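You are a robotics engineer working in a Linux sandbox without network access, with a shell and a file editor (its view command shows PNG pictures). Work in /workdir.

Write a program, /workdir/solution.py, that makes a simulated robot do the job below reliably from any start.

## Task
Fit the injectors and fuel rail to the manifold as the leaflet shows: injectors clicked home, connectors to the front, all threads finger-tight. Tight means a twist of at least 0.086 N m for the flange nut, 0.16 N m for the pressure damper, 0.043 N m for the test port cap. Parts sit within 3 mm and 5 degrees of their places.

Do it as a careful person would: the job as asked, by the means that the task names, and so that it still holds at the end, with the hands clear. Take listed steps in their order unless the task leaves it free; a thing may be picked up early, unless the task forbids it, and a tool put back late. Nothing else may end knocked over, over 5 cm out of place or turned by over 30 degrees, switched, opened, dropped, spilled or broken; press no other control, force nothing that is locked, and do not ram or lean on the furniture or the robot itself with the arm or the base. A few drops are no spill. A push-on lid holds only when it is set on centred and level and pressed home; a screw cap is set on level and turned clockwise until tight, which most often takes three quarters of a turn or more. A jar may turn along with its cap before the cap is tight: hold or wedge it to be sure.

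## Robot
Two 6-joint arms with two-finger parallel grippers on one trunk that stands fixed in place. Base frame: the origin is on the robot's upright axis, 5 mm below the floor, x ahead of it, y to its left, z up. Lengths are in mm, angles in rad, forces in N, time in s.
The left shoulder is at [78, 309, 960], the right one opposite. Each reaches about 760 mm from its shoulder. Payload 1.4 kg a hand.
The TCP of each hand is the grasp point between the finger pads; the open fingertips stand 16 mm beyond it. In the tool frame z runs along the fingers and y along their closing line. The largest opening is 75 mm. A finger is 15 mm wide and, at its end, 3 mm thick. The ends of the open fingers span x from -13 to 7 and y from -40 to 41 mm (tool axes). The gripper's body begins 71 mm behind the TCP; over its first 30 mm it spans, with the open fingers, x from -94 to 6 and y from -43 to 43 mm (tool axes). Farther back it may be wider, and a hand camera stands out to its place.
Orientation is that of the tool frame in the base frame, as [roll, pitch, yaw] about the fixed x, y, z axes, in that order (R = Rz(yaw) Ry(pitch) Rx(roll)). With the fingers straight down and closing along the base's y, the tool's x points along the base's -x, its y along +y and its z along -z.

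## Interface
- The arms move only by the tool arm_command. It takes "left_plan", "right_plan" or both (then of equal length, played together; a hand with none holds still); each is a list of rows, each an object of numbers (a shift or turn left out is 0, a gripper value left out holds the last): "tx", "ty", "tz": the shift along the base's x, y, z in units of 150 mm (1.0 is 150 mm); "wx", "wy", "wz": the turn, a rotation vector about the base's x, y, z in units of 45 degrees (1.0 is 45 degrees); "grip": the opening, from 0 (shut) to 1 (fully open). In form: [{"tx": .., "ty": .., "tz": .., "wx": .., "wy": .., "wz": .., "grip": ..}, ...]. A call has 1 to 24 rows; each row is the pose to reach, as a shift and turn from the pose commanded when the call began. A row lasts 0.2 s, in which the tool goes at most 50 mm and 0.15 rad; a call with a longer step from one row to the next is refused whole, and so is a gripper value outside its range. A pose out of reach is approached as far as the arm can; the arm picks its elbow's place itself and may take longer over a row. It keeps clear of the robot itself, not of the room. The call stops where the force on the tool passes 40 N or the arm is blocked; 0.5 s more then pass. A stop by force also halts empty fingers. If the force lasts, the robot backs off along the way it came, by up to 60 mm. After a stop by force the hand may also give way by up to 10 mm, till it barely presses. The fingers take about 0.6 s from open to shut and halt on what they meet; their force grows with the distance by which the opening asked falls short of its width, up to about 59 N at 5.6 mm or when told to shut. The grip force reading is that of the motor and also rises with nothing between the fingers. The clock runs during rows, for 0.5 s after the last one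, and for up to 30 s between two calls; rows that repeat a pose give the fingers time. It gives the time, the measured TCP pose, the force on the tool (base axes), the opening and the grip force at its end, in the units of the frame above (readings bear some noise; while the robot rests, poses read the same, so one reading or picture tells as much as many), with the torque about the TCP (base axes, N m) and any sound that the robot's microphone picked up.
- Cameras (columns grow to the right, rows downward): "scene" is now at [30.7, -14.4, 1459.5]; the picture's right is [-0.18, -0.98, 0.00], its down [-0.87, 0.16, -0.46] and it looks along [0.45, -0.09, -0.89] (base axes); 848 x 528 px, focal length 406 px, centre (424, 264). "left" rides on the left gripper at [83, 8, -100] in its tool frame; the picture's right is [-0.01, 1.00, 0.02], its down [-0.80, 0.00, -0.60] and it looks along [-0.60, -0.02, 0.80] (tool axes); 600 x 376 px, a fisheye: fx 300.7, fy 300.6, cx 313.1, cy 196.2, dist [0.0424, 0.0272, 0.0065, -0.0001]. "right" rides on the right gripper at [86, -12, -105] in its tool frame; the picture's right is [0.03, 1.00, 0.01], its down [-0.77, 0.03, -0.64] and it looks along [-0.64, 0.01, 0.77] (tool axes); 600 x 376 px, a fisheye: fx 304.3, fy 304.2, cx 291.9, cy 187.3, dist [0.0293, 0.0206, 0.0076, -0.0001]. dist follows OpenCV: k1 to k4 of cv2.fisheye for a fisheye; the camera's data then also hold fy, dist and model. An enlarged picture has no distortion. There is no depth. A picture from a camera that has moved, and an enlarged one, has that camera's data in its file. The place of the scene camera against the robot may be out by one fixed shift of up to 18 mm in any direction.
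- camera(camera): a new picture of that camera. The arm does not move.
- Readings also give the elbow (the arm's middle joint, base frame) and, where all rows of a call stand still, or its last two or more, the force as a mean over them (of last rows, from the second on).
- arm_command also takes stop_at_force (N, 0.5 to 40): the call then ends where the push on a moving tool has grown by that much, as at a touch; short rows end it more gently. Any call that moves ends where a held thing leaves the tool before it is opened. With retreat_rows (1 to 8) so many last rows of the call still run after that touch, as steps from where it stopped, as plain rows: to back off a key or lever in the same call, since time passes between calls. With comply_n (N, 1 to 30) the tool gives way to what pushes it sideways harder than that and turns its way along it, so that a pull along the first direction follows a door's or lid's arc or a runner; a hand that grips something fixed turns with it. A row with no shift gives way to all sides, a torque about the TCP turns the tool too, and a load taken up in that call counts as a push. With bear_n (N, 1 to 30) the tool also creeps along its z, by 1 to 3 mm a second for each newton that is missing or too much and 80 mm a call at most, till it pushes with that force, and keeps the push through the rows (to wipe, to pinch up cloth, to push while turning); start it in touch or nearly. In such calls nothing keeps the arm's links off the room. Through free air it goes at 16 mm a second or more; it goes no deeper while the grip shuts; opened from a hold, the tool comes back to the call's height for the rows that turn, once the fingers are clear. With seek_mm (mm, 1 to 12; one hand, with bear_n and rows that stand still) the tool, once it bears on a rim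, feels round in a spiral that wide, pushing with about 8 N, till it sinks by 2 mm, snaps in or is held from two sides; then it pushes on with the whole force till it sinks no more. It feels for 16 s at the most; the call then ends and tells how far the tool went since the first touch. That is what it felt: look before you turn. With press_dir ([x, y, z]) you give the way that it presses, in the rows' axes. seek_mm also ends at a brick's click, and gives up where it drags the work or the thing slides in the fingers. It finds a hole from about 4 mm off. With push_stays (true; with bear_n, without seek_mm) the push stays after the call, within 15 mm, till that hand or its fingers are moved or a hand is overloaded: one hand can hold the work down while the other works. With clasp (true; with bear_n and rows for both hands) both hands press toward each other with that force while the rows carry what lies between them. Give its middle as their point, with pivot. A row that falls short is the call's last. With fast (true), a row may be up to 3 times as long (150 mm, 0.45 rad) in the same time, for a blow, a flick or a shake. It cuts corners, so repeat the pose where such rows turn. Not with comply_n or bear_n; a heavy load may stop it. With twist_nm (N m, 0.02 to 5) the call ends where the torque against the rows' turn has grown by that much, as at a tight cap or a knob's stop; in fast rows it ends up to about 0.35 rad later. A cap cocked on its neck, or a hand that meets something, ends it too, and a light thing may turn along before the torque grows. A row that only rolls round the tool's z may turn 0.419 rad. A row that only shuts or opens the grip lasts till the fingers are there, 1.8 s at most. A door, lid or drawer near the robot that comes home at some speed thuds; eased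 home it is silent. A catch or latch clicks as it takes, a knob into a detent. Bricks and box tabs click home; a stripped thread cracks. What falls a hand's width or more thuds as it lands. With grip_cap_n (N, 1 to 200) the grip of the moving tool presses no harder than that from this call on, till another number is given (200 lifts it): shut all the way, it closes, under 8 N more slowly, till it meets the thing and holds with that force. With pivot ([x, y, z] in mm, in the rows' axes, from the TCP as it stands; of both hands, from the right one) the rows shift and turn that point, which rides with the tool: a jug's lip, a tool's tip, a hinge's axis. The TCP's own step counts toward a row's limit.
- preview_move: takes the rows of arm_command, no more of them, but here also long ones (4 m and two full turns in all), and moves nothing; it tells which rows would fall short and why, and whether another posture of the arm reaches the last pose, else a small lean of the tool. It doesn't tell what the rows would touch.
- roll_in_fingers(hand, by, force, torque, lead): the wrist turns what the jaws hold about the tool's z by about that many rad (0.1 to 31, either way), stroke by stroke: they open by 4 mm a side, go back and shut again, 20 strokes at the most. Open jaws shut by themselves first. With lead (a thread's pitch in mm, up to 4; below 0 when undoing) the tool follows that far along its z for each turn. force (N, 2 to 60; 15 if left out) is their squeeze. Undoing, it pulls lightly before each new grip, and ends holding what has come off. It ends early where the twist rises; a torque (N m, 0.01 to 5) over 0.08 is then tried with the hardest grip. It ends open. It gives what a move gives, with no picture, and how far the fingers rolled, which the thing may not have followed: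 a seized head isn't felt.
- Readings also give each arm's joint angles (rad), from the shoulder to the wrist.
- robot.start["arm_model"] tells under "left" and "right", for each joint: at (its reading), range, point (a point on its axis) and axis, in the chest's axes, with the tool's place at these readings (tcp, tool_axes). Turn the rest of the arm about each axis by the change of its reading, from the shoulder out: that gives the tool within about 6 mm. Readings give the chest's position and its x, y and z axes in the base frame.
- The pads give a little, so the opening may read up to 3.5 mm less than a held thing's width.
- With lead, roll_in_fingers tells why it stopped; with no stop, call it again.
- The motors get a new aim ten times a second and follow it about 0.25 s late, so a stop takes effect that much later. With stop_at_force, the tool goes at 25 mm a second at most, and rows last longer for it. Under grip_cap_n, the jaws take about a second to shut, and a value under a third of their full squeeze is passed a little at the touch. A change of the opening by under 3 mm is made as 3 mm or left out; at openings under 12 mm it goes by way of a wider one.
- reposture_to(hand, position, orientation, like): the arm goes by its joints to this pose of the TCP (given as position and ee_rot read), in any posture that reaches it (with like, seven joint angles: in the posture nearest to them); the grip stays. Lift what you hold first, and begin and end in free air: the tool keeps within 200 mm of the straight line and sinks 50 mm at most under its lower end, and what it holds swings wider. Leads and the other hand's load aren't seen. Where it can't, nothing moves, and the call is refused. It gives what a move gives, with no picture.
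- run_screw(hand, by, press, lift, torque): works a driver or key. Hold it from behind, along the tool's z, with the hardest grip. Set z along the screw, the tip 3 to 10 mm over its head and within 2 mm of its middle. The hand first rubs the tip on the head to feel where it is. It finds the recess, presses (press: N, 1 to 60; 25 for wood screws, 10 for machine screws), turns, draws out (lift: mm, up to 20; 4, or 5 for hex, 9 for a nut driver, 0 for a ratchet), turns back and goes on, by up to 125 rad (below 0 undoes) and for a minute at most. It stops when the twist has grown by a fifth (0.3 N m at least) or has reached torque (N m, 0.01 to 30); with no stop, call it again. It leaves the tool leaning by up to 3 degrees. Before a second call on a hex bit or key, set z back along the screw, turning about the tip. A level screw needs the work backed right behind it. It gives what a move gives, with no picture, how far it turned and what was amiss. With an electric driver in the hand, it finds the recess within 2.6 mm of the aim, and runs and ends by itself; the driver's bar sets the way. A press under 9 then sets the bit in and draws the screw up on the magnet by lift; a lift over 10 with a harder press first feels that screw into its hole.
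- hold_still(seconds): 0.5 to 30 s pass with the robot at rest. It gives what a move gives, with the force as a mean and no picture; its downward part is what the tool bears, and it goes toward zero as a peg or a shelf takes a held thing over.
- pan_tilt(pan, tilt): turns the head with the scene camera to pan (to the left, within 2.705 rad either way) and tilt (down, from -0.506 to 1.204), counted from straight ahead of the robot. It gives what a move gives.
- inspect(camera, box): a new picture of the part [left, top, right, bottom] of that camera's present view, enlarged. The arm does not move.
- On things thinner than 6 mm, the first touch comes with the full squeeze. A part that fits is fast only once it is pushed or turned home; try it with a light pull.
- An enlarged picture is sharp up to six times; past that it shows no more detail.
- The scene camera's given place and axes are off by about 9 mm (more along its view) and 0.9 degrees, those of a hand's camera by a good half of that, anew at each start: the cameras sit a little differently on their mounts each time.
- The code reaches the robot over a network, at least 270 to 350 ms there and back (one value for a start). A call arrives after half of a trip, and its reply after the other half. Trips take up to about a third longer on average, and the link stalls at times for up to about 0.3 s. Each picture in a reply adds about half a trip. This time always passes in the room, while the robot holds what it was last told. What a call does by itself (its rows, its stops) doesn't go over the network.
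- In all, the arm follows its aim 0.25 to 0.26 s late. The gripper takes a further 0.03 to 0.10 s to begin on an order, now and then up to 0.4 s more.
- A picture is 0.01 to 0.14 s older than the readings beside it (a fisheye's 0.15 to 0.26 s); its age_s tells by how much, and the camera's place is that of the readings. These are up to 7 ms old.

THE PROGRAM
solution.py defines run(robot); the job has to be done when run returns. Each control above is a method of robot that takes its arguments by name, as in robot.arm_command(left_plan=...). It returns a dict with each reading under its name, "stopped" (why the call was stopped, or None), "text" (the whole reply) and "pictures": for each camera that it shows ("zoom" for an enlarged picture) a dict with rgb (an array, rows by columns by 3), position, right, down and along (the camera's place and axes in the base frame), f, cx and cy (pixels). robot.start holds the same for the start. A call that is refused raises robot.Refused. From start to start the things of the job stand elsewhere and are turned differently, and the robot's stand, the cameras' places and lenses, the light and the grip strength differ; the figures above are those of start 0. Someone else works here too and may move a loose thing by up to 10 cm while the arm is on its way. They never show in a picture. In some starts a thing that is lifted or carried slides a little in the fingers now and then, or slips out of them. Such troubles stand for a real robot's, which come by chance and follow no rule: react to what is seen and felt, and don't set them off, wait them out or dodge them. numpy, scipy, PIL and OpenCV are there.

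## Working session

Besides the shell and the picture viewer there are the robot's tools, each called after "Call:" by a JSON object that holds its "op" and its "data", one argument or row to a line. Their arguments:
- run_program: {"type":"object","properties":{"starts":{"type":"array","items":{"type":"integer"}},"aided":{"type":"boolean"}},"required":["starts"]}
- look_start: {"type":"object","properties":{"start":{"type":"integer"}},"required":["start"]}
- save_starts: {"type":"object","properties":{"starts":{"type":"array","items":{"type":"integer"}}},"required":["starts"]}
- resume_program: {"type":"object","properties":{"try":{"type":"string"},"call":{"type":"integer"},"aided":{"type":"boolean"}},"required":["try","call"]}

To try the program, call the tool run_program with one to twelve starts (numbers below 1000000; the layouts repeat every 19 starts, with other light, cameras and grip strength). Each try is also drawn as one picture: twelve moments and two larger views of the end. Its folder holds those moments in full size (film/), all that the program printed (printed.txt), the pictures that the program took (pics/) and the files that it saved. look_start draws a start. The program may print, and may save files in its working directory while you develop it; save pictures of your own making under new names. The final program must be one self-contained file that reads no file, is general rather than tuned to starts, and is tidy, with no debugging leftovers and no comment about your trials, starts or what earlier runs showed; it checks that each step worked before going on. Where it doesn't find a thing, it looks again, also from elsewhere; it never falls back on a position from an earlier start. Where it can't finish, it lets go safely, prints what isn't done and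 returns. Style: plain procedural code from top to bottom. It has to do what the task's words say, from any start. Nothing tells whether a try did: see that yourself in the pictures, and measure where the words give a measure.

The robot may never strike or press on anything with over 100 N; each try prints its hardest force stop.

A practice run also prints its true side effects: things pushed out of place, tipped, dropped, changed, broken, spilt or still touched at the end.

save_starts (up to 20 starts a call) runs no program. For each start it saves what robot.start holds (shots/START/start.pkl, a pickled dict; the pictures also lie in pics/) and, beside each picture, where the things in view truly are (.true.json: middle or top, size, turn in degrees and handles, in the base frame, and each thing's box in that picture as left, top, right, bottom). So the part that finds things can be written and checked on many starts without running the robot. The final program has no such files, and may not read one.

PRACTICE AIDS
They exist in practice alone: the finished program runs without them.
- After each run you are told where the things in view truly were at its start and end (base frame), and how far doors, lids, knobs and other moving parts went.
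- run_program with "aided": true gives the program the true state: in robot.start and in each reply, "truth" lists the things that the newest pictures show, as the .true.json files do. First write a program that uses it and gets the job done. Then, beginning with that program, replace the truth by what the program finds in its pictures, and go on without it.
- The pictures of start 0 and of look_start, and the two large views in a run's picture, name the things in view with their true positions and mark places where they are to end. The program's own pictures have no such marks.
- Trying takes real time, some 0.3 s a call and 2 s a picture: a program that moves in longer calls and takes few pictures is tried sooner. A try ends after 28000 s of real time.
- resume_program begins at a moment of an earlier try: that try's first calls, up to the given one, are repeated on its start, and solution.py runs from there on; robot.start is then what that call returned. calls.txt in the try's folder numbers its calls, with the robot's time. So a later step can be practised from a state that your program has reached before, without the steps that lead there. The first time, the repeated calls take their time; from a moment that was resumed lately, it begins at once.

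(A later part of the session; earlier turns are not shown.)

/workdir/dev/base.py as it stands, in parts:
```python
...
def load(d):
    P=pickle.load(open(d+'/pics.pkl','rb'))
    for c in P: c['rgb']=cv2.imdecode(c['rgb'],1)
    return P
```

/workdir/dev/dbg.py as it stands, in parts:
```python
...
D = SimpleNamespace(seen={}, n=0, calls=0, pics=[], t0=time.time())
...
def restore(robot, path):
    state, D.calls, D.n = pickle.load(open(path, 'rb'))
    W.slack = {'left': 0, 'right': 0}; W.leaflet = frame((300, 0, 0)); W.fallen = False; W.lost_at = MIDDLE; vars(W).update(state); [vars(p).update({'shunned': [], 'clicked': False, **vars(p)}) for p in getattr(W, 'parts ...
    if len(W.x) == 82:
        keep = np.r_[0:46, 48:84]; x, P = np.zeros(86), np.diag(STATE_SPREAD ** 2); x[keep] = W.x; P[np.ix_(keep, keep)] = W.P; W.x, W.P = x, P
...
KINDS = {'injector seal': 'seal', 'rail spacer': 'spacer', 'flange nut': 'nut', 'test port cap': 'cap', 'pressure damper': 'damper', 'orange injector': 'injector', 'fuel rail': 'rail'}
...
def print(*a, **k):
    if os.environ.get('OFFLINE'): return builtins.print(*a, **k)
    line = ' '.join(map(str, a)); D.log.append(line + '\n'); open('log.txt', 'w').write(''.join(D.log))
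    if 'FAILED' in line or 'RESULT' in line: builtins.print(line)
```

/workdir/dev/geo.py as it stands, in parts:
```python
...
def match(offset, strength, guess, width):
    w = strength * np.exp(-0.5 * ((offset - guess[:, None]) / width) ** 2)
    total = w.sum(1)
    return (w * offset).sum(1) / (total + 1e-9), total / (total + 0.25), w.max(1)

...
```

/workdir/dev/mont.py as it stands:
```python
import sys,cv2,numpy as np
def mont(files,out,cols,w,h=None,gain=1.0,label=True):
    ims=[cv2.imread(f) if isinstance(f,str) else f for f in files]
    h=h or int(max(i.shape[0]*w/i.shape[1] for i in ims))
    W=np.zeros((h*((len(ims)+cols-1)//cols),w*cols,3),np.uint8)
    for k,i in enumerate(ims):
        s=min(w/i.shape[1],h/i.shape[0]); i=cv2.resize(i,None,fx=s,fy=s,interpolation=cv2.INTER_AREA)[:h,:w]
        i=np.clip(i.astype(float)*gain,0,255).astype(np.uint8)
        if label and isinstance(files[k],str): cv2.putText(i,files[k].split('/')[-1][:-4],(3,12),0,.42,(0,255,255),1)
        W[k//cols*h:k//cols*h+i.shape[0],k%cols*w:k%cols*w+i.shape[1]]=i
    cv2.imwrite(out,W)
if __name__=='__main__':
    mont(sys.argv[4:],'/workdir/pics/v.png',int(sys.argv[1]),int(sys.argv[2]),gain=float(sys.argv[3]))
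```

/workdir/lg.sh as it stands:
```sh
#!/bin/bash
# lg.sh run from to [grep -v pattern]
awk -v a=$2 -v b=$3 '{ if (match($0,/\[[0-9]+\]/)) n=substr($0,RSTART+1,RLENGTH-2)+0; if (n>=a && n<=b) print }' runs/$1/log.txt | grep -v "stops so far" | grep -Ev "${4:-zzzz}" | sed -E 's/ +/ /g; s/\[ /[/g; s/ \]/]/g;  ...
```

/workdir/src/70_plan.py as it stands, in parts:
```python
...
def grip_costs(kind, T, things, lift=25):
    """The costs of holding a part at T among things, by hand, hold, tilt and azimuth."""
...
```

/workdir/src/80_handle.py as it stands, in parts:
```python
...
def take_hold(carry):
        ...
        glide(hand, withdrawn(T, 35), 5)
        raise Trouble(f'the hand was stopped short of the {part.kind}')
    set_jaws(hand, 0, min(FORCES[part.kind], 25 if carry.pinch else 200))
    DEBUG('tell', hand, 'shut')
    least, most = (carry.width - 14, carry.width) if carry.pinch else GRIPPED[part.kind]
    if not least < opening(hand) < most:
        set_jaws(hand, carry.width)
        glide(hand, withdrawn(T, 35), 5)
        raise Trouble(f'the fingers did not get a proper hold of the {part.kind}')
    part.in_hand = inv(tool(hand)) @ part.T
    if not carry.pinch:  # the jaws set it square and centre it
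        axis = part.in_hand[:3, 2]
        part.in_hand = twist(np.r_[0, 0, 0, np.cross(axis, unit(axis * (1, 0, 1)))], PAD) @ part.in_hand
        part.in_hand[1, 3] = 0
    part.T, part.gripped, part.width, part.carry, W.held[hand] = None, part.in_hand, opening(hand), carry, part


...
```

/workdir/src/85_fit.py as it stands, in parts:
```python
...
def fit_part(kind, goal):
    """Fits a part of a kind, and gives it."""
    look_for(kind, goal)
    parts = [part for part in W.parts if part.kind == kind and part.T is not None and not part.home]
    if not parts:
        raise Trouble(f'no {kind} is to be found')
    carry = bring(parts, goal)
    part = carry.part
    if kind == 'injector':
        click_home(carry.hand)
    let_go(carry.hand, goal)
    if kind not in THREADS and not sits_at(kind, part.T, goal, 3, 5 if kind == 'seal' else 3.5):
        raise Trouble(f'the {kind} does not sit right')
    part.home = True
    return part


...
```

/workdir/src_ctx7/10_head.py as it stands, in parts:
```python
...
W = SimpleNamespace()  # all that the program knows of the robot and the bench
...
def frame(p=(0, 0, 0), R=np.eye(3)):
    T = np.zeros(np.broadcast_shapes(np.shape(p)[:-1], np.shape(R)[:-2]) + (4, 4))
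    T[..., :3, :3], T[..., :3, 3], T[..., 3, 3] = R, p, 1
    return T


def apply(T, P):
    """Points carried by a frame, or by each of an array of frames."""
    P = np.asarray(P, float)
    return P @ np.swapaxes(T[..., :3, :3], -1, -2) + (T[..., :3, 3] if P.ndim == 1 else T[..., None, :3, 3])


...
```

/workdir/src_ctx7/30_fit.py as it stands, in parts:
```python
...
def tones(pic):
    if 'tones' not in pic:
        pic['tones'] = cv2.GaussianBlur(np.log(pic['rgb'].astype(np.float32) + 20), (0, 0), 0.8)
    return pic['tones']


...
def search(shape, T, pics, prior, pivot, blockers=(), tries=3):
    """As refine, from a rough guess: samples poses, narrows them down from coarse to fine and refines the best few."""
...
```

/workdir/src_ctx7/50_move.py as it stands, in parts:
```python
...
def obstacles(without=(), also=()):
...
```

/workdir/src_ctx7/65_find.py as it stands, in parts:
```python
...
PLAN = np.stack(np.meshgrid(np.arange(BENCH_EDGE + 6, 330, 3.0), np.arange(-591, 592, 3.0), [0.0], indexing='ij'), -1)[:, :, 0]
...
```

```bash
cd /workdir && for d in runs/050*; do n=${d##*start}; echo -n "== $n: "; grep -E "TROUBLE" $d/log.txt | grep -v -E "forced drop|free_hands:[0-9]+', 'check_grip" | sed -E "s/TROUBLE //; s/ \['.*//; s/the //g; s/is to be found/found/; s/fingers did not get a proper hold of/no hold/" | uniq -f1 | tr '\n' ';'; echo; done
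```

```text
== 100: [300] injector is not between fingers;[406] no injector found;[464] spacer is not between fingers;[554] damper is not between fingers;[621] cap is no longer where it was;[669] cap is not between fingers;[845] nut is not between fingers;[906] rail is not between fingers;
== 101: [331] injector is not between fingers;[424] no injector found;[469] spacer is not between fingers;[590] no spacer found;[628] damper is not between fingers;[719] cap is no longer where it was;[751] cap is not between fingers;[945] nut is not between fingers;[1037] rail is not between fingers;
== 102: [280] injector is not between fingers;[320] injector is no longer where it was;[432] spacer is not between fingers;[516] damper is not between fingers;[691] cap is no longer where it was;[712] cap is not between fingers;[915] nut is not between fingers;[1143] rail is not between fingers;
== 103: [386] injector could not be lined up;[461] injector is no longer where it was;[672] spacer is not between fingers;[692] there is no grip for spacer;[733] damper is not between fingers;[872] cap is not between fingers;[1010] nut is not between fingers;[1227] rail is not between fingers;
== 104: [197] seal does not sit right;[326] injector is not between fingers;[433] no injector found;[482] spacer is not between fingers;[602] no spacer found;[641] damper is not between fingers;[825] cap is not between fingers;[992] nut is not between fingers;[1078] rail is not between fingers;
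== 105: [186] hand was stopped short of seal;[407] injector is not between fingers;[564] spacer is not between fingers;[674] no spacer found;[720] damper is not between fingers;[811] cap is not between fingers;[856] cap is no longer where it was;[891] cap is not between fingers;[928] nut is not between fingers;[1015] rail is not between fingers;
== 106: [308] injector is not between fingers;[390] no injector found;[424] spacer is not between fingers;[521] damper is not between fingers;[641] cap is not between fingers;[760] nut is not between fingers;[836] rail is not between fingers;
== 95: [268] spacer is not where it was left;[300] no hold spacer;[518] injector is not between fingers;[643] spacer is no longer where it was;[664] no hold spacer;[670] there is no grip for spacer;[685] hand was stopped short of spacer;[688] there is no grip for spacer;[699] no hold rail;[755] damper is not between fingers;[867] cap is not between fingers;[1039] nut is not between fingers;
== 96: [191] seal does not sit right;[334] injector is not between fingers;[357] there is no grip for injector;[374] hand was stopped short of injector;[407] arm was stopped on its way;[407] injector is not between fingers;[442] spacer is no longer where it was;[456] spacer is not between fingers;[560] damper is not between fingers;[698] cap is not between fingers;[804] cap does not go into its place;[838] cap is not between fingers;[924] nut is not between fingers;[1016] rail is not between fingers;
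== 97: [173] seal does not sit right;[414] injector is not between fingers;[514] no injector found;[555] spacer is not between fingers;[620] damper is not between fingers;[754] cap is not between fingers;[853] nut is not between fingers;
== 98: [304] injector is not between fingers;[466] spacer is not between fingers;[588] no spacer found;[631] damper is not between fingers;[806] cap is not between fingers;[954] nut is not between fingers;[1054] rail is not between fingers;
== 99: [285] injector is not between fingers;[348] hand was stopped short of injector;[351] injector is no longer where it was;[437] no injector found;[505] spacer is not between fingers;[594] damper is not between fingers;[706] cap is not between fingers;[912] nut is not between fingers;[1154] rail is not between fingers;
```

```bash
cd /workdir && ./lg.sh 050_start95 225 330 "hover|held|learn" | cut -c1-150; echo ...; ./lg.sh 050_start95 520 700 "hover|held|learn|bear|press|CHECK|Trouble|let up" | cut -c1-150
```

```text
 [225] locate seal o38 q=0.6 n=457 [-0.1 0.3 1.0 0.7 -0.1 -0.] [-0.1 -131.6 48.4]
[225] CHECK seal [-0.1 -131.6 48.4] tilt [-0.1 -0.7] yaw -18.7 TRUE [-1.0 -133.1] foot 48 yaw -30
[225] CHECKPOINT 04 real 423
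[225] PLAN injector [88.1 244.9 4.9] -> [122.0 34.1 10.] left cost 12.6 width 27 tilts 52 52 az -20 -40 NUDGE real 448
 [230] locate injector o39 q=0.5 n=462 [0.2 0.8 0.9 0.3 0.2 1.0] [88.3 245.7 5.8]
 [234] locate injector o40 q=0.4 n=348 [-0.1 -2.0 0.6 -0.2 -0.1 -6.0] [88.2 243.6 6.5]
[235] shut pad [89.2 244.8 67.5] F [1.5 -0.7 -0.5] w 12.1 g 59.1
[245] nudged pad [155.4 59.3 73.4] F [-4.5 1.3 -0.3] w 12.1 g 59.4 part [155.3 58.7 12.6] axis [-0.6 0.9]
[257] bear 5 {} pad [1.9 42.8 102.0] F [-2.9 2.7 5.6] w 12.1 g 58.6 part [1.7 43.0 41.1] axis [-0.7 0.4]
[258] bear 1 {} pad [2.3 42.4 102.6] F [-3.3 2.6 3.1] w 12.1 g 58.8 part [2.1 42.6 41.7] axis [-0.7 0.4]
 [262] locate injector o46 q=0.5 n=493 [0.6 -0.5 1.3 -0.1 0.1 0.0] [0.6 43.4 42.6]
[262] CHECK injector [0.6 43.4 42.6] tilt [0.1 0.1] yaw 80.1 TRUE [0.8 51.2] foot 42 yaw 171
[268] TROUBLE the spacer is not where it was left ['fetch_early:1797', 'bring:1742', 'nudge:1714', 'find_again:1673', 'lose:1449']
 [271] identify spacer o47 score=0.4 q=0.4 share=0.5 [151.2 73.7 -0.0] axis [-0. -0. 1.]
 [286] identify spacer o48 score=0.7 q=0.7 share=1.0 [151.7 75.2 0.1] axis [0. 0. 1.]
[286] PLAN spacer [151.7 75.2 0.1] -> [-150.0 -240.0 0.0] left cost 13.2 width 25.8 tilts 51 51 az -34 -44 SHIFT real 573
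 [289] locate spacer o49 q=0.8 n=378 [-0.1 0.9 -0.0 0.2 0.0 -0.] [151.5 76.1 0.1]
[298] shut pad [150.4 75.9 22.8] F [-6.4 2.1 1.7] w 0.0 g 28.4
[300] TROUBLE the fingers did not get a proper hold of the spacer ['fetch_early:1797', 'bring:1740', 'take_hold:1549']
[300] PLAN spacer [151.5 76.1 0.1] -> [59.9 439.9 0.0] left cost 14.7 width 25.8 tilts 52 52 az -35 35 SHIFT real 596
 [304] locate spacer o50 q=0.7 n=337 [12.9 -13.7 0.6 0.1 -0.2 -0.] [164.5 62.4 0.7]
[304] PLAN injector [42.4 245.2 5.0] -> [153.3 49.0 10.] left cost 12.8 width 27 tilts 52 52 az -14 -30 NUDGE real 633
 [308] locate injector o51 q=0.5 n=403 [0.1 -0.0 1.0 -0.2 0.2 -1.1] [42.6 245.2 6.0]
 [311] locate injector o52 q=0.4 n=328 [0.1 0.1 0.0 -0.1 0.0 0.4] [42.7 245.3 6.1]
[312] shut pad [43.4 246.1 68.5] F [-0.1 -1.0 -0.1] w 12.2 g 59.0
[328] nudged pad [181.2 79.5 74.5] F [6.4 -3.1 -0.7] w 12.2 g 58.9 part [180.7 79.8 12.1] axis [-0.1 0.2]
...
[522] XDROP 1 injector 16/20 at [10. -98. 162.] -> orange injector [-84. -114. 10.] tilt 90 yaw 12 foot -2
 [526] locate injector o90 q=0.1 n=508 [0.6 0.4 0.2 0.9 -0.1 -4.9] [0.6 -131.5 40.5]
 [527] locate injector o91 q=0.1 n=506 [-0.3 0.7 -0.1 0.8 0.6 -5.0] [-0.3 -131.2 44.1]
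 [528] locate injector o92 q=0.1 n=508 [2.5 1.9 -0.6 1.6 -4.3 -7.4] [2.5 -130.0 47.7]
 [529] locate injector o93 q=0.1 n=524 [1.3 2.4 -2.1 1.8 -3.5 -3.8] [1.3 -129.5 50.1]
 [530] locate injector o94 q=0.1 n=522 [2.1 2.6 0.4 1. -5.0 -2.5] [2.1 -129.3 56.7]
 [534] identify injector o95 score=0.4 q=0.4 share=0.4 [-84.7 -78.6 14.5] axis [0.2 -0.9 -0.0]
 [546] identify injector o96 score=0.5 q=0.5 share=0.9 [-82.6 -77.2 9.9] axis [0.2 -0.9 0.]
[546] PLAN injector [-82.6 -77.2 9.9] -> [0. -132. 41.3] right cost 5.0 width 27 tilts 46 44 az -258 -100 RELAY real 1238
 [550] locate injector o97 q=0.6 n=619 [-0.1 0.5 0.0 0.1 1.2 0.2] [-82.8 -76.7 10.0]
 [554] locate injector o98 q=0.6 n=614 [0.5 -1.3 0.1 0.1 -0.0 -0.1] [-82.3 -78.0 10.2]
[556] shut pad [-69.1 -138.8 10.1] F [-0.7 0.4 0.5] w 12.1 g 59.0
 [572] locate injector o101 q=0.6 n=606 [0.6 -0.2 0.1 -0.3 0.1 -0.8] [0.6 -132.2 41.4]
[572] PLAN injector [0.6 -132.2 41.4] -> [0. -132. 40.3] right cost 1.0 width 27 tilts 0 0 az -251 -70 final real 1293
 [576] locate injector o102 q=0.6 n=601 [-0.6 1.3 0.2 0.1 0.1 -0.5] [-0.0 -130.8 41.6]
 [580] locate injector o103 q=0.6 n=585 [-0.2 0.8 -0.0 0.1 0.1 0.1] [-0.2 -130.0 41.5]
[581] shut pad [0.1 -130.5 100.7] F [0.3 1.0 1.7] w 12.2 g 58.7
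[605] text: heard: snap
 [611] locate injector o108 q=0.5 n=577 [0.8 -0.9 -0.1 -0.2 -0.0 -0.2] [0.8 -132.9 40.1]
[611] PLAN spacer [54.3 -348.8 0.2] -> [38. 88. 103.4] right cost 0.9 width 30 tilts 40 40 az -10 30 final real 1363
 [615] locate spacer o109 q=0.7 n=357 [0.9 0.6 0.3 -0.1 0. -0.] [55.3 -348.2 0.6]
 [618] locate spacer o110 q=0.7 n=359 [-0.0 -0.6 -1.0 -0.0 -0.0 0.] [55.2 -348.9 -0.4]
[619] shut pad [57.6 -348.9 19.2] F [0.5 -1.2 1.] w 17.7 g 34.0
 [637] locate spacer o114 q=0.6 n=315 [0.4 0.4 -0.5 0.3 -0.2 -0.] [38.4 88.4 102.8]
[640] PLAN spacer [194.8 79.9 -0.5] -> [-149.9 -120.3 0.2] left cost 13.2 width 25.8 tilts 59 59 az -70 -70 SHIFT real 1413
 [643] locate spacer o115 q=0.1 n=325 [2.2 4.9 0.0 -0.0 -0.0 0.] [197.1 84.8 -0.4]
[643] TROUBLE the spacer is no longer where it was ['fit_part:1779', 'bring:1738', 'look_again:1466', 'lose:1449']
 [645] identify spacer o116 score=0.6 q=0.6 share=1.0 [212.9 93.1 -0.0] axis [-0. 0. 1.]
[647] PLAN spacer [212.9 93.1 -0.0] -> [-150. -160. 0.] left cost 10.4 width 25.8 tilts 54 54 az -46 -76 SHIFT real 1434
 [650] locate spacer o117 q=0.7 n=332 [1.6 3.2 -2.2 -0.0 0. -0.] [214.5 96.3 -2.3]
[650] PLAN spacer [214.5 96.3 -2.3] -> [-150.0 -200.0 0.0] left cost 11.4 width 25.8 tilts 55 55 az -48 -78 SHIFT real 1445
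 [653] locate spacer o118 q=0.7 n=324 [-1.1 -1.4 -0.2 -0.0 0.2 -0.] [213.4 94.8 -2.5]
 [657] locate spacer o119 q=0.3 n=306 [0.2 -1.1 2.5 -0.0 0.0 -0.] [213.7 93.7 0.0]
[662] shut pad [216.8 92.8 26.7] F [-1.3 0.5 0.4] w 0.0 g 7.2
[664] TROUBLE the fingers did not get a proper hold of the spacer ['fit_part:1779', 'bring:1740', 'take_hold:1549']
[667] PLAN spacer [213.7 93.7 0.0] -> [-150.0 -200.0 0.0] left cost 12.6 width 25.8 tilts 55 55 az -48 -78 SHIFT real 1469
 [670] locate spacer o120 q=0.7 n=315 [13.8 9.4 -2.6 0.1 -0.1 -0.] [227.5 103.1 -2.6]
[670] PLAN spacer [227.5 103.1 -2.6] -> [38. -88. 103.4] left cost inf width 30 tilts 44 44 az -0 0 final real 1477
[670] TROUBLE there is no grip for the spacer ['fit_part:1779', 'bring:1736', 'plan_next:1441']
[670] XSTUCK spacer
[670] PLAN spacer [227.5 103.1 -2.6] -> [-150.0 -159.9 0.0] left cost 16.6 width 25.8 tilts 56 56 az -48 -88 SHIFT real 1481
 [673] locate spacer o121 q=0.7 n=324 [-0.2 -1.8 0.9 0.0 0.0 -0.] [227.3 101.3 -1.7]
[673] PLAN spacer [227.3 101.3 -1.7] -> [38. -88. 103.4] left cost inf width 30 tilts 44 44 az -0 0 final real 1489
[673] TROUBLE there is no grip for the spacer ['fit_part:1779', 'bring:1736', 'plan_next:1441']
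[673] PLAN spacer [227.3 101.3 -1.7] -> [-150.0 -199.9 0.0] left cost 15.2 width 25.8 tilts 57 57 az -49 -79 SHIFT real 1493
 [676] locate spacer o122 q=0.7 n=322 [-0.4 -0.9 -0.3 -0.0 0.2 0.] [226.8 100.3 -2.0]
[676] PLAN spacer [226.8 100.3 -2.0] -> [-150.1 -119.9 0.0] left cost 16.2 width 25.8 tilts 57 57 az -51 -81 SHIFT real 1503
 [679] locate spacer o123 q=0.7 n=326 [-0.1 -0.0 -0.1 0.0 0.0 -0.] [226.6 100.2 -2.1]
[685] TROUBLE the hand was stopped short of the spacer ['fit_part:1779', 'bring:1740', 'take_hold:1542']
[685] PLAN spacer [226.6 100.2 -2.1] -> [-150.1 -199.9 0.1] left cost 18.4 width 25.8 tilts 59 59 az -58 -78 SHIFT real 1513
 [688] locate spacer o124 q=0.7 n=312 [1.0 0.2 0.8 -0.0 -0.1 0.] [227.7 100.5 -1.3]
[688] PLAN spacer [227.7 100.5 -1.3] -> [38. -88. 103.4] left cost inf width 30 tilts 45 44 az 0 0 final real 1520
[688] TROUBLE there is no grip for the spacer ['fit_part:1779', 'bring:1736', 'plan_next:1441']
[688] XFAIL fit_part spacer
[688] PLAN rail [-106.2 -10.4 5.0] -> [0. 0. 99.6] right cost 1.0 width 36 tilts 32 32 az 90 90 final real 1523
 [693] locate rail o125 q=0.4 n=480 [-0.6 4.2 0.4 -0.7 0.1 -1.6] [-106.8 -6.2 5.4]
 [696] locate rail o126 q=0.3 n=569 [-0.1 -0.2 -0.0 -1.0 -0.6 0.0] [-106.9 -6.4 5.4]
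[697] shut pad [-106.1 -5.9 29.3] F [-0.0 0.4 -0.4] w 19.8 g 59.4
[699] TROUBLE the fingers did not get a proper hold of the rail ['fit_part:1779', 'bring:1740', 'take_hold:1549']
[699] PLAN rail [-106.9 -6.4 5.4] -> [0. 0. 99.6] right cost 1.4 width 36 tilts 14 16 az -92 -90 final real 1540
```

```bash
cd /workdir && cat > /tmp/g.py <<'E'
exec(open('/workdir/dev/lib.py').read())
for run in ('050_start95','050_start105','043_start88'):
    restore(SimpleNamespace(start=None),f'/workdir/runs/{run}/ck_04.pkl')
    l=[l for l in open(f'/workdir/runs/{run}/log.txt') if 'NUDGE' in l][0]
    import re
    p=np.array(re.search(r'-> \[(.*?)\]',l)[1].split(),float)
    part=min(W.parts,key=lambda q:norm(q.T[:3,3]-p)); print(run,part.kind,part.T[:3,3],'bench',W.x[:4],'leaflet',W.leaflet[:3,3])
    th=obstacles([part]); ys=np.arange(-240,241,40); print('    ',*[f'{y:4d}' for y in ys])
    for x in (125,145,165,190):
        print(f'{x:4d}',*[f'{grip_costs(part.kind,frame((x,y,0)),th).min():4.1f}' for y in ys])
E
time python /tmp/g.py
```

```text
050_start95 spacer [135.38  45.28  -0.49] bench [514.06 -45.23 745.64   0.05] leaflet [226.87 -45.16   0.  ]
     -240 -200 -160 -120  -80  -40    0   40   80  120  160  200  240
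 125  0.3  0.3  4.5  inf  inf  inf  inf  inf  inf  inf  3.5  0.7  1.6
 145  0.4  0.4  1.2  inf  inf  inf  inf  inf  inf  inf  1.1  0.4  0.7
 165  0.5  0.5  1.0  2.4  inf  inf  inf  inf  inf  inf  1.3  0.5  0.5
 190  0.7  0.7  0.7  0.9  inf  inf  inf  inf  inf  1.1  0.9  0.7  0.6
050_start105 spacer [ 120.38 -117.56   -0.26] bench [498.98 -34.54 742.92   0.07] leaflet [282.64 135.75   0.  ]
     -240 -200 -160 -120  -80  -40    0   40   80  120  160  200  240
 125  0.2  0.2  2.1  inf  inf  inf  inf  inf  inf  inf  2.4  0.3  0.4
 145  0.3  0.3  1.1  2.3  inf  inf  inf  inf  inf  2.2  0.6  0.4  0.2
 165  0.4  0.5  0.8  1.5  6.4  inf  inf  inf  1.8  0.9  0.4  0.3  0.3
 190  0.6  0.6  0.6  0.7  1.9  inf  inf  inf  0.9  0.6  0.5  0.5  0.4
043_start88 cap [154.88  21.41   0.11] bench [506.74  66.33 737.46   0.04] leaflet [247.56 -20.17   0.  ]
     -240 -200 -160 -120  -80  -40    0   40   80  120  160  200  240
 125  0.3  0.4  4.5  inf  inf  inf  inf  inf  inf  inf  2.6  0.2  1.5
 145  0.4  0.5  1.2  inf  inf  inf  inf  inf  inf  3.8  0.7  0.2  0.3
 165  0.5  0.6  1.0  inf  inf  inf  2.3  inf  1.8  0.6  0.3  0.3  0.3
 190  0.7  0.8  1.4  inf  inf  inf  inf  inf  0.8  0.5  0.5  0.4  0.5
real	0m14.868s
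user	0m14.586s
sys	0m0.361s
```

```bash
cd /workdir && cat > dev/shifts.py <<'E'
import re,glob,sys
out=[]
for f in sorted(sum([glob.glob(f'/workdir/runs/{r}_*/log.txt') for r in sys.argv[1:]],[])):
    cur=None
    for l in open(f):
        m=re.match(r'\[(\d+)\] PLAN (\w+) \[(.*?)\] -> \[(.*?)\] (\w+) cost (\S+) width \S+ tilts (\S+) (\S+) az .* (\w+) real',l)
        if m:
            if cur and cur['res']: out.append(cur)
            cur=dict(run=f.split('/')[-2][9:],call=m[1],kind=m[2],at=[round(float(v)) for v in m[3].split()],cost=float(m[6]),t=(m[7],m[8]),res='') if m[9]=='SHIFT' else None
        elif cur is not None:
            if '] shut' in l: cur['res']+='w'+re.search(r' w (\S+)',l)[1]+' '
            m=re.search(r'TROUBLE (.*?) \[',l)
            if m: cur['res']+=m[1][4:30]+'; '
            m=re.search(r'identify .* axis \[(.*?)\]',l)
            if m: cur['up']=round(float(m[1].split()[2]),1)
for c in sorted(out,key=lambda c:(c['kind'],c['cost'])): print(c['kind'],c['run'],c['call'],*c['at'],'c',c['cost'],'t',*c['t'],c['res'],c.get('up',''))
E
python dev/shifts.py 043 050
```

```text
cap 84 432 141 -131 0 c 4.49 t 25 25 w13.9  -1.0
cap 103 275 140 -134 0 c 4.51 t 25 25 w13.8  1.0
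cap 88 362 155 21 0 c 6.4 t 32 32 hand was stopped short of ;  
cap 99 754 13 -251 8 c 9.47 t 51 30 w13.5  1.0
cap 98 850 53 -244 8 c 9.96 t 4 4 w13.8  0.0
cap 105 852 58 367 7 c 10.05 t 0 0 cap is no longer where it ;  -0.0
cap 105 832 -121 379 8 c 10.18 t 0 0 w13.9  -0.0
cap 104 844 72 -293 8 c 10.35 t 1 1 w13.8  -0.0
cap 106 663 -124 223 8 c 10.44 t 1 2 w14.0  0.0
cap 103 895 -143 80 8 c 12.53 t 5 5 w13.5  0.0
cap 97 779 -96 84 6 c 13.54 t 49 49 w13.6  -0.0
cap 88 427 172 52 0 c 13.87 t 50 50 w13.2  1.0
cap 99 728 -42 160 15 c 19.55 t 45 30 w13.5  -0.0
cap 100 618 -95 -372 0 c 19.89 t 3 3 cap is no longer where it ;  1.0
cap 98 829 -87 -41 10 c 20.16 t 33 45 w14.0  0.0
cap 96 721 -38 68 7 c 29.24 t 27 27 w13.3  0.0
damper 103 756 49 -216 20 c 10.09 t 16 22 w36.2  -0.1
damper 93 274 -81 -222 0 c 10.54 t 25 25 w35.8  1.0
damper 98 651 -43 -312 37 c 10.71 t 53 37 w23.5  -0.1
damper 88 534 138 -120 -2 c 11.44 t 41 41 w36.7  1.0
damper 97 680 21 -336 38 c 13.28 t 50 40 w21.8  -0.1
damper 88 462 130 -123 -2 c 13.81 t 40 40 w26.9 fingers did not get a prop;  
damper 95 776 50 -343 37 c 13.92 t 29 45 w23.9  -0.1
damper 96 585 -9 -236 37 c 14.08 t 29 45 w23.9  -0.1
damper 97 657 -94 -124 38 c 14.09 t 29 46 w24.3  -1.0
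damper 101 650 170 -141 36 c 14.47 t 29 46 w21.7  -0.1
damper 105 739 -98 -257 37 c 16.49 t 49 26 w23.5  -0.1
injector 90 457 30 294 11 c 9.1 t 1 1 w12.9 arm was stopped on its way; injector is not between th;  -0.0
injector 89 392 -30 220 10 c 9.39 t 8 8 w20.0  0.0
injector 103 435 -100 271 13 c 9.42 t 4 4 w12.7  -0.1
injector 85 533 -140 188 11 c 10.16 t 3 3 w20.2  -0.0
injector 90 524 19 299 12 c 10.27 t 28 28 w21.6 injector is not where it w;  -0.1
injector 105 429 93 219 10 c 10.77 t 32 32 w19.7  0.0
injector 98 324 9 223 3 c 14.51 t 23 23 w12.7  0.0
injector 102 317 -63 -62 11 c 14.86 t 29 29 injector is no longer wher;  0.0
injector 102 343 -63 -62 11 c 15.52 t 30 30 injector is no longer wher;  -0.0
injector 102 384 -63 -62 11 c 15.8 t 30 30 injector is no longer wher;  
injector 96 360 165 244 10 c 17.38 t 28 28 hand was stopped short of ;  
injector 90 418 -80 263 19 c 18.05 t 3 3 w12.7 injector is not where it w;  -0.0
injector 99 335 -10 163 32 c 19.27 t 1 1 hand was stopped short of ;  
injector 99 348 -11 162 35 c 19.84 t 27 27 injector is no longer wher; njector is to be found;  -0.1
injector 78 738 88 257 33 c 20.0 t 19 19 w20.1 injector is not where it w;  0.0
injector 96 374 166 243 9 c 22.25 t 30 30 w11.8  0.0
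nut 84 405 169 -41 0 c 10.41 t 33 33 w12.1  1.0
spacer 99 470 131 -75 0 c 3.07 t 20 20 w17.9  1.0
spacer 96 473 -66 71 10 c 7.5 t 39 41 w17.7  1.0
spacer 105 261 135 -149 1 c 8.46 t 58 58 w18.5  1.0
spacer 76 310 165 72 1 c 8.5 t 53 53 w18.2  1.0
spacer 103 629 272 -288 -2 c 8.64 t 58 58 w17.8  1.0
spacer 95 354 194 82 -1 c 10.53 t 59 59 w0.0 fingers did not get a prop;  
spacer 95 650 215 96 -2 c 11.45 t 55 55 w0.0 fingers did not get a prop;  
spacer 95 286 152 75 0 c 13.23 t 51 51 w0.0 fingers did not get a prop;  
spacer 95 640 195 80 -1 c 13.23 t 59 59 spacer is no longer where ;  1.0
spacer 95 676 227 100 -2 c 16.24 t 57 57 hand was stopped short of ;  
```

```bash
cd /workdir && ./lg.sh 050_start103 350 470 "held|CHECK|Trouble|let up|press" | cut -c1-150 | head -42; echo ...; ./lg.sh 050_start103 678 700 "Trouble" | cut -c1-150 | head -8
```

```text
[352] hover err [0.2 0.3 -2.2 -0.0 0.1 0.0]
[353] bear 5 {} pad [-0.2 44.1 101.5] F [-2.4 4.2 2.3] w 12.2 g 51.0 part [0.7 44.1 41.5] axis [-0.4 -0.1]
[354] bear 5 {} pad [-0.1 44.1 101.2] F [-3.3 2.4 4.1] w 12.2 g 51.0 part [0.9 44.1 41.1] axis [-0.4 -0.1]
[359] text: heard: snap
[361] bear 1 {} pad [-0.3 43.5 100.5] F [2.7 -2.8 6.6] w 12.2 g 50.8 part [0.3 43.6 40.5] axis [-0.1 -0.2]
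 [365] locate injector o65 q=0.5 n=524 [0.3 -0.3 0.9 -0.1 0.2 0.0] [0.3 43.6 41.2]
[365] PLAN injector [88.0 245.1 5.] -> [0. -44. 40.3] left cost 1.9 width 27 tilts 48 48 az -89 -10 final real 942
 [368] locate injector o66 q=0.5 n=482 [-1.0 -2.1 0.4 -0.1 -0.4 -0.2] [86.9 243.0 5.4]
 [372] locate injector o67 q=0.4 n=506 [-0.8 2.4 -0.4 -0.2 0.2 0.4] [86.1 245.4 5.0]
[377] shut pad [85.9 246.2 67.0] F [-4.4 0.7 -0.8] w 12.2 g 51.0
[381] hover err [2.9 -1.2 -10.8 -0.7 -2.1 -1.1]
[386] TROUBLE the injector could not be lined up ['fit_part:1779', 'bring:1744', 'set_down:1645', 'line_up:1594']
[390] hover err [1.8 1.2 -9.4 0.0 -0.4 -0.3]
[394] hover err [1.4 1.1 -5.6 -0.0 -0.0 0.1]
[397] hover err [-0.1 0.1 -2.2 -0.0 0.0 0.1]
[398] bear 5 {} pad [44.2 244.0 67.9] F [-2.6 2.1 5.7] w 12.2 g 50.7 part [45.6 243.6 6.2] axis [-0.9 0.2]
[399] bear 1 {} pad [44.3 243.7 68.4] F [-1.5 -0.1 2.7] w 12.3 g 50.8 part [45.6 243.3 6.7] axis [-0.8 0.3]
 [403] locate injector o72 q=0.4 n=498 [0.9 -0.5 -0.3 -0.0 -0.0 -0.0] [42.9 244.4 5.9]
[403] PLAN injector [42.9 244.4 5.9] -> [0. -44. 40.3] left cost 1.0 width 27 tilts 40 40 az -50 -40 final real 1012
 [406] locate injector o73 q=0.5 n=537 [-0.0 -0.3 -0.4 -0.2 -0.1 1.9] [42.8 244.0 5.5]
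 [409] locate injector o74 q=0.4 n=506 [-0.6 0.5 -0.0 0.3 0.1 0.0] [42.3 244.6 5.4]
[410] shut pad [42.4 243.2 67.1] F [-0.5 -0.3 0.4] w 12.1 g 51.0
[414] hover err [2.6 -1.8 -12.5 0.0 0.0 0.7]
[420] hover err [0.5 -0.4 -3.6 0.0 0.0 -0.0]
[421] bear 5 {} pad [0.8 -44.3 102.2] F [-0.9 -1.2 6.7] w 12.1 g 50.6 part [0.8 -44.0 41.0] axis [-0.5 0.3]
[425] text: heard: snap
[427] bear 1 {} pad [1.0 -44.4 101.7] F [-1.1 0.2 1.8] w 12.1 g 50.9 part [1.0 -44.1 40.4] axis [-0.6 0.3]
 [431] locate injector o77 q=0.4 n=523 [0.5 -0.1 0.5 -0.0 -0.0 0.6] [0.5 -44.1 40.8]
[435] PLAN injector [-99.5 270.8 13.3] -> [8.6 475.9 14.2] left cost 9.4 width 21 tilts 4 4 az -86 -96 SHIFT real 1102
 [439] locate injector o78 q=0.3 n=498 [0.7 0.0 -0.2 -1.3 -1.6 -0.9] [-98.7 270.9 13.1]
 [442] locate injector o79 q=0.3 n=460 [-0.8 -0.4 -0.6 -0.4 -0.2 -0.5] [-99.5 270.4 12.4]
[443] shut pad [-95.6 211.9 7.7] F [0. 0. 0.7] w 12.7 g 23.4
[447] bear 3 {} pad [2.5 417.9 6.6] F [-5.7 -0.2 2.3] w 12.7 g 23.0 part [7.9 476.1 13.3] axis [-6.1 -56.8]
[448] bear 1 {} pad [2.6 417.9 6.4] F [-2.7 -0.2 2.8] w 12.7 g 23.0 part [7.9 476.1 13.1] axis [-6.0 -56.8]
 [454] identify injector o80 score=0.3 q=0.4 share=1.0 [5.2 476.4 12.6] axis [-0.0 -1. -0.0]
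[454] PLAN injector [5.2 476.4 12.6] -> [0. -132. 41.3] left cost 5.7 width 27 tilts 29 64 az -92 -70 RELAY real 1161
 [457] learn q=0.0 n=0 |x|=0.0 [0. 0. 0. 0. 0. 0.] sd [0.7 0.7 0.8] REJECTED
 [457] learn q=0.0 n=0 |x|=0.0 [0. 0. 0. 0. 0. 0.] sd [3.1 3.1 3.1] REJECTED
 [458] locate injector o81 q=0.4 n=471 [1.2 -0.4 -1.3 0.0 15.4 -2.4] [6.4 475.9 11.3]
[458] PLAN injector [6.4 475.9 11.3] -> [0. -132. 41.3] left cost 5.8 width 27 tilts 28 64 az -96 -70 RELAY real 1180
 [460] learn q=0.0 n=0 |x|=0.0 [0. 0. 0. 0. 0. 0.] sd [0.8 0.8 0.8] REJECTED
 [460] learn q=0.0 n=0 |x|=0.0 [0. 0. 0. 0. 0. 0.] sd [3.1 3.1 3.1] REJECTED
...
 [680] identify spacer o116 score=0.4 q=0.4 share=1.0 [138.9 -313.3 10.2] axis [-0.9 -0.3 -0.0]
 [681] identify spacer o117 score=0.4 q=0.4 share=1.0 [-121.1 99.4 9.2] axis [-0.0 -1. 0.0]
 [681] identify spacer o118 score=0.4 q=0.4 share=1.0 [-5.9 219.1 11.0] axis [-0.0 -0.9 -0.1]
 [692] identify spacer o119 score=0.4 q=0.4 share=1.0 [-116.8 98.5 11.7] axis [-0.0 -0.9 -0.1]
[692] PLAN spacer [-116.8 98.5 11.7] -> [38. -88. 103.4] left cost inf width 30 tilts 135 44 az -95 0 final real 1881
[692] TROUBLE there is no grip for the spacer ['fit_part:1779', 'bring:1736', 'plan_next:1441']
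[692] PLAN spacer [-116.8 98.5 11.7] -> [38. -88. 103.4] left cost inf width 30 tilts 135 44 az -95 0 final real 1921
[692] TROUBLE there is no grip for the spacer ['fit_part:1779', 'bring:1736', 'plan_next:1441']
```

```bash
cd /workdir && ./lg.sh 050_start102 300 346 "Trouble" | cut -c1-150; echo ...;  ./lg.sh 050_start96 745 806 "Trouble|held" | cut -c1-150 | head -24; echo ...; ./lg.sh 050_start97 1018 1034 | cut -c1-150 | head
```

```text
 [310] identify injector o60 score=0.4 q=0.4 share=1.0 [-62.7 -62.7 10.7] axis [0.3 -0.9 -0.0]
[310] PLAN injector [-62.7 -62.7 10.7] -> [4.9 283.8 11.6] left cost 15.9 width 21 tilts 25 25 az -69 -269 SHIFT real 737
 [317] locate injector o61 q=0.4 n=401 [-0.3 1.1 0.4 47.8 -133.1 -0.3] [-63.0 -61.5 11.2]
[317] PLAN injector [-63.0 -61.5 11.2] -> [66.3 395.6 19.4] left cost 14.8 width 21 tilts 29 29 az -65 -95 SHIFT real 788
 [320] locate injector o62 q=0.3 n=424 [-6.4 5.2 9.9 2.6 0.6 0.8] [-69.5 -56.3 21.2]
[320] TROUBLE the injector is no longer where it was ['fit_part:1779', 'bring:1738', 'look_again:1466', 'lose:1449']
 [325] identify injector o63 score=0.4 q=0.4 share=0.7 [-63.1 -62.6 10.8] axis [0.3 -0.9 -0.0]
 [338] identify injector o64 score=0.4 q=0.4 share=1.0 [-62.9 -62.8 9.9] axis [0.3 -0.9 0.0]
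[338] PLAN injector [-62.9 -62.8 9.9] -> [47.5 473.9 10.3] left cost 14.8 width 21 tilts 23 23 az -70 -70 SHIFT real 919
 [343] locate injector o65 q=0.4 n=413 [0.1 1.0 0.7 49.9 -136.8 1.1] [-62.8 -61.8 10.6]
[343] PLAN injector [-62.8 -61.8 10.6] -> [60.0 436.2 18.7] left cost 15.5 width 21 tilts 30 30 az -69 -89 SHIFT real 967
 [346] locate injector o66 q=0.3 n=416 [-5.7 3.0 10.9 4.5 2.8 1.6] [-68.5 -58.7 21.6]
[346] TROUBLE the injector is no longer where it was ['fit_part:1779', 'bring:1738', 'look_again:1466', 'lose:1449']
...
 [746] locate cap o134 q=0.6 n=241 [0.0 0.1 0.4 0.1 -0.3 0.4] [13.4 -437.9 7.3]
[749] bear 4 {} pad [1.1 -440.6 4.5] F [-5.1 -0.0 8.3] w 21.1 g 0.0
[749] FEEL -0.1 dF 7.4 at [-6.3 -443.6]
 [754] locate cap o135 q=0.5 n=237 [-0.5 -1.1 0.3 -0.0 0.1 -0.0] [12.9 -439.0 7.7]
[755] shut pad [-0.4 -443.7 8.1] F [-0.4 0.5 -0.4] w 13.3 g 35.2
[760] hover err [-0.0 0.9 -12.2 0.8 0.1 0.]
[763] hover err [-0.3 -0.0 -3.6 -0.0 -0.2 -0.]
[764] bear 5 {} pad [7.6 -275.9 22.1] F [0.7 -1. 5.6] w 13.3 g 35.3 part [7.8 -275.6 7.8] axis [-0.3 -1.8]
[768] hover err [-1.6 -2.9 -8.0 -0.7 -0.1 0.]
[772] hover err [0.9 0.5 -4.3 0.2 -0.0 0.]
[776] hover err [-0.9 0.4 -2.1 0.2 -0.0 0.]
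[780] hover err [0.3 0.2 1.6 -1.6 0.1 0.0]
[783] hover err [0.3 -0.7 0.2 1.2 -0.0 0.0]
[784] bear 5 {} pad [8.1 -276.4 20.5] F [0.2 0.2 6.1] w 13.3 g 35.6 part [8.3 -276.3 6.2] axis [-0.6 -0.0]
[788] hover err [-2.6 -1.8 -8.5 0.8 0.2 0.]
[792] hover err [0.1 -0.1 -4.5 -1.4 -0.1 0.0]
[796] hover err [0.3 0.7 -2.0 1.6 0.2 0.0]
[801] hover err [-0.1 0.9 0.2 0.4 -0.1 0.]
[802] bear 5 {} pad [8.0 -276.7 22.0] F [1.2 -0.0 6.2] w 13.3 g 35.2 part [8.3 -276.5 7.8] axis [-0.5 -1.4]
[804] TROUBLE the cap does not go into its place ['fit_part:1779', 'bring:1744', 'set_down:1649']
...
[1021] XLOST nut
[1021] PLAN rail [-0.7 -0.1 99.4] -> [-106.2 -10. 5.] right cost 0.1 width 36 tilts 8 8 az -270 90 final real 2429
 [1026] locate rail o151 q=0.5 n=394 [0.4 -0.6 -0.0 -0.2 0.0 0.1] [-0.2 -0.8 99.4]
 [1029] locate rail o152 q=0.5 n=398 [-0.7 2.0 0.0 0.3 0.4 0.0] [-1.0 1.2 99.4]
[1031] shut pad [-0.6 1.7 122.6] F [-3.1 -1.5 -0.1] w 21.8 g 50.0
[1033] stopped: stopped in row 8 (right hand): the held thing left the tool
[1033] FAILED Trouble('the arm was stopped on its way') ['real_run:2148', 'bring:1744', 'set_down:1639', 'travel:862', 'swing_to:2084', 'swing_to:847'
[1034] END seal [-0.3 43.5 48.3] TRUE [-0.6 43.9] foot 48 yaw 44
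[1034] END seal [-0.3 131.8 48.1] TRUE [-1.4 132.5] foot 48 yaw -107
[1034] END seal [-0.1 -44.1 47.7] TRUE [-0.0 -43.6] foot 48 yaw -24
```

```bash
cd /workdir && cat >> dev/lib.py <<'E'
def fat(p): p=dict(p); p['rgb']=cv2.imdecode(p.pop('jpg'),1); return p
def drop_data(run,n):
    restore(SimpleNamespace(start=None),f'/workdir/runs/{run}/ck_d{n:02d}.pkl')
    d=pickle.load(open(f'/workdir/runs/{run}/drop{n:02d}.pkl','rb'))
    d['before'],d['after']=fat(d['before']),fat(d['after']); d['pics']=[(fat(p),own) for p,own in d['pics']]
    d['true']=[(apply(inv(D.M),t['centre']),t) for t in d['new'] if KINDS.get(t['name'])==d['kind']]
    return d
E
cat dev/mont.py; python - <<'E'
exec(open('/workdir/dev/lib.py').read())
ims=[]
for s,n in ((101,5),(97,8),(104,2)):
    d=drop_data(f'050_start{s}',n)
    df=tones(d['after'])-tones(d['before']); df-=np.median(df,axis=(0,1)); m=norm(df,axis=2)
    print(d['kind'],d['true'][0][0] if d['true'] else None,np.percentile(m,[50,99,99.9,100]))
    ims.append(np.hstack([np.clip(d['after']['rgb'][:,:,::-1]*1.3,0,255).astype(np.uint8),np.dstack([np.clip(m*400,0,255).astype(np.uint8)]*3)]))
cv2.imwrite('pics/v.png',cv2.resize(np.vstack(ims),None,fx=.8,fy=.8,interpolation=cv2.INTER_AREA))
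E
```

```text
import sys,cv2,numpy as np
def mont(files,out,cols,w,h=None,gain=1.0,label=True):
    ims=[cv2.imread(f) if isinstance(f,str) else f for f in files]
    h=h or int(max(i.shape[0]*w/i.shape[1] for i in ims))
    W=np.zeros((h*((len(ims)+cols-1)//cols),w*cols,3),np.uint8)
    for k,i in enumerate(ims):
        s=min(w/i.shape[1],h/i.shape[0]); i=cv2.resize(i,None,fx=s,fy=s,interpolation=cv2.INTER_AREA)[:h,:w]
        i=np.clip(i.astype(float)*gain,0,255).astype(np.uint8)
        if label and isinstance(files[k],str): cv2.putText(i,files[k].split('/')[-1][:-4],(3,12),0,.42,(0,255,255),1)
        W[k//cols*h:k//cols*h+i.shape[0],k%cols*w:k%cols*w+i.shape[1]]=i
    cv2.imwrite(out,W)
if __name__=='__main__':
    mont(sys.argv[4:],'/workdir/pics/v.png',int(sys.argv[1]),int(sys.argv[2]),gain=float(sys.argv[3]))
cap [82.58 80.18 15.  ] [0.03 0.12 0.2  0.96]
nut [ 11.33 -78.49  24.  ] [0.02 0.07 0.31 2.31]
spacer [ 69.   -80.48  18.  ] [0.02 0.1  0.98 2.04]
```

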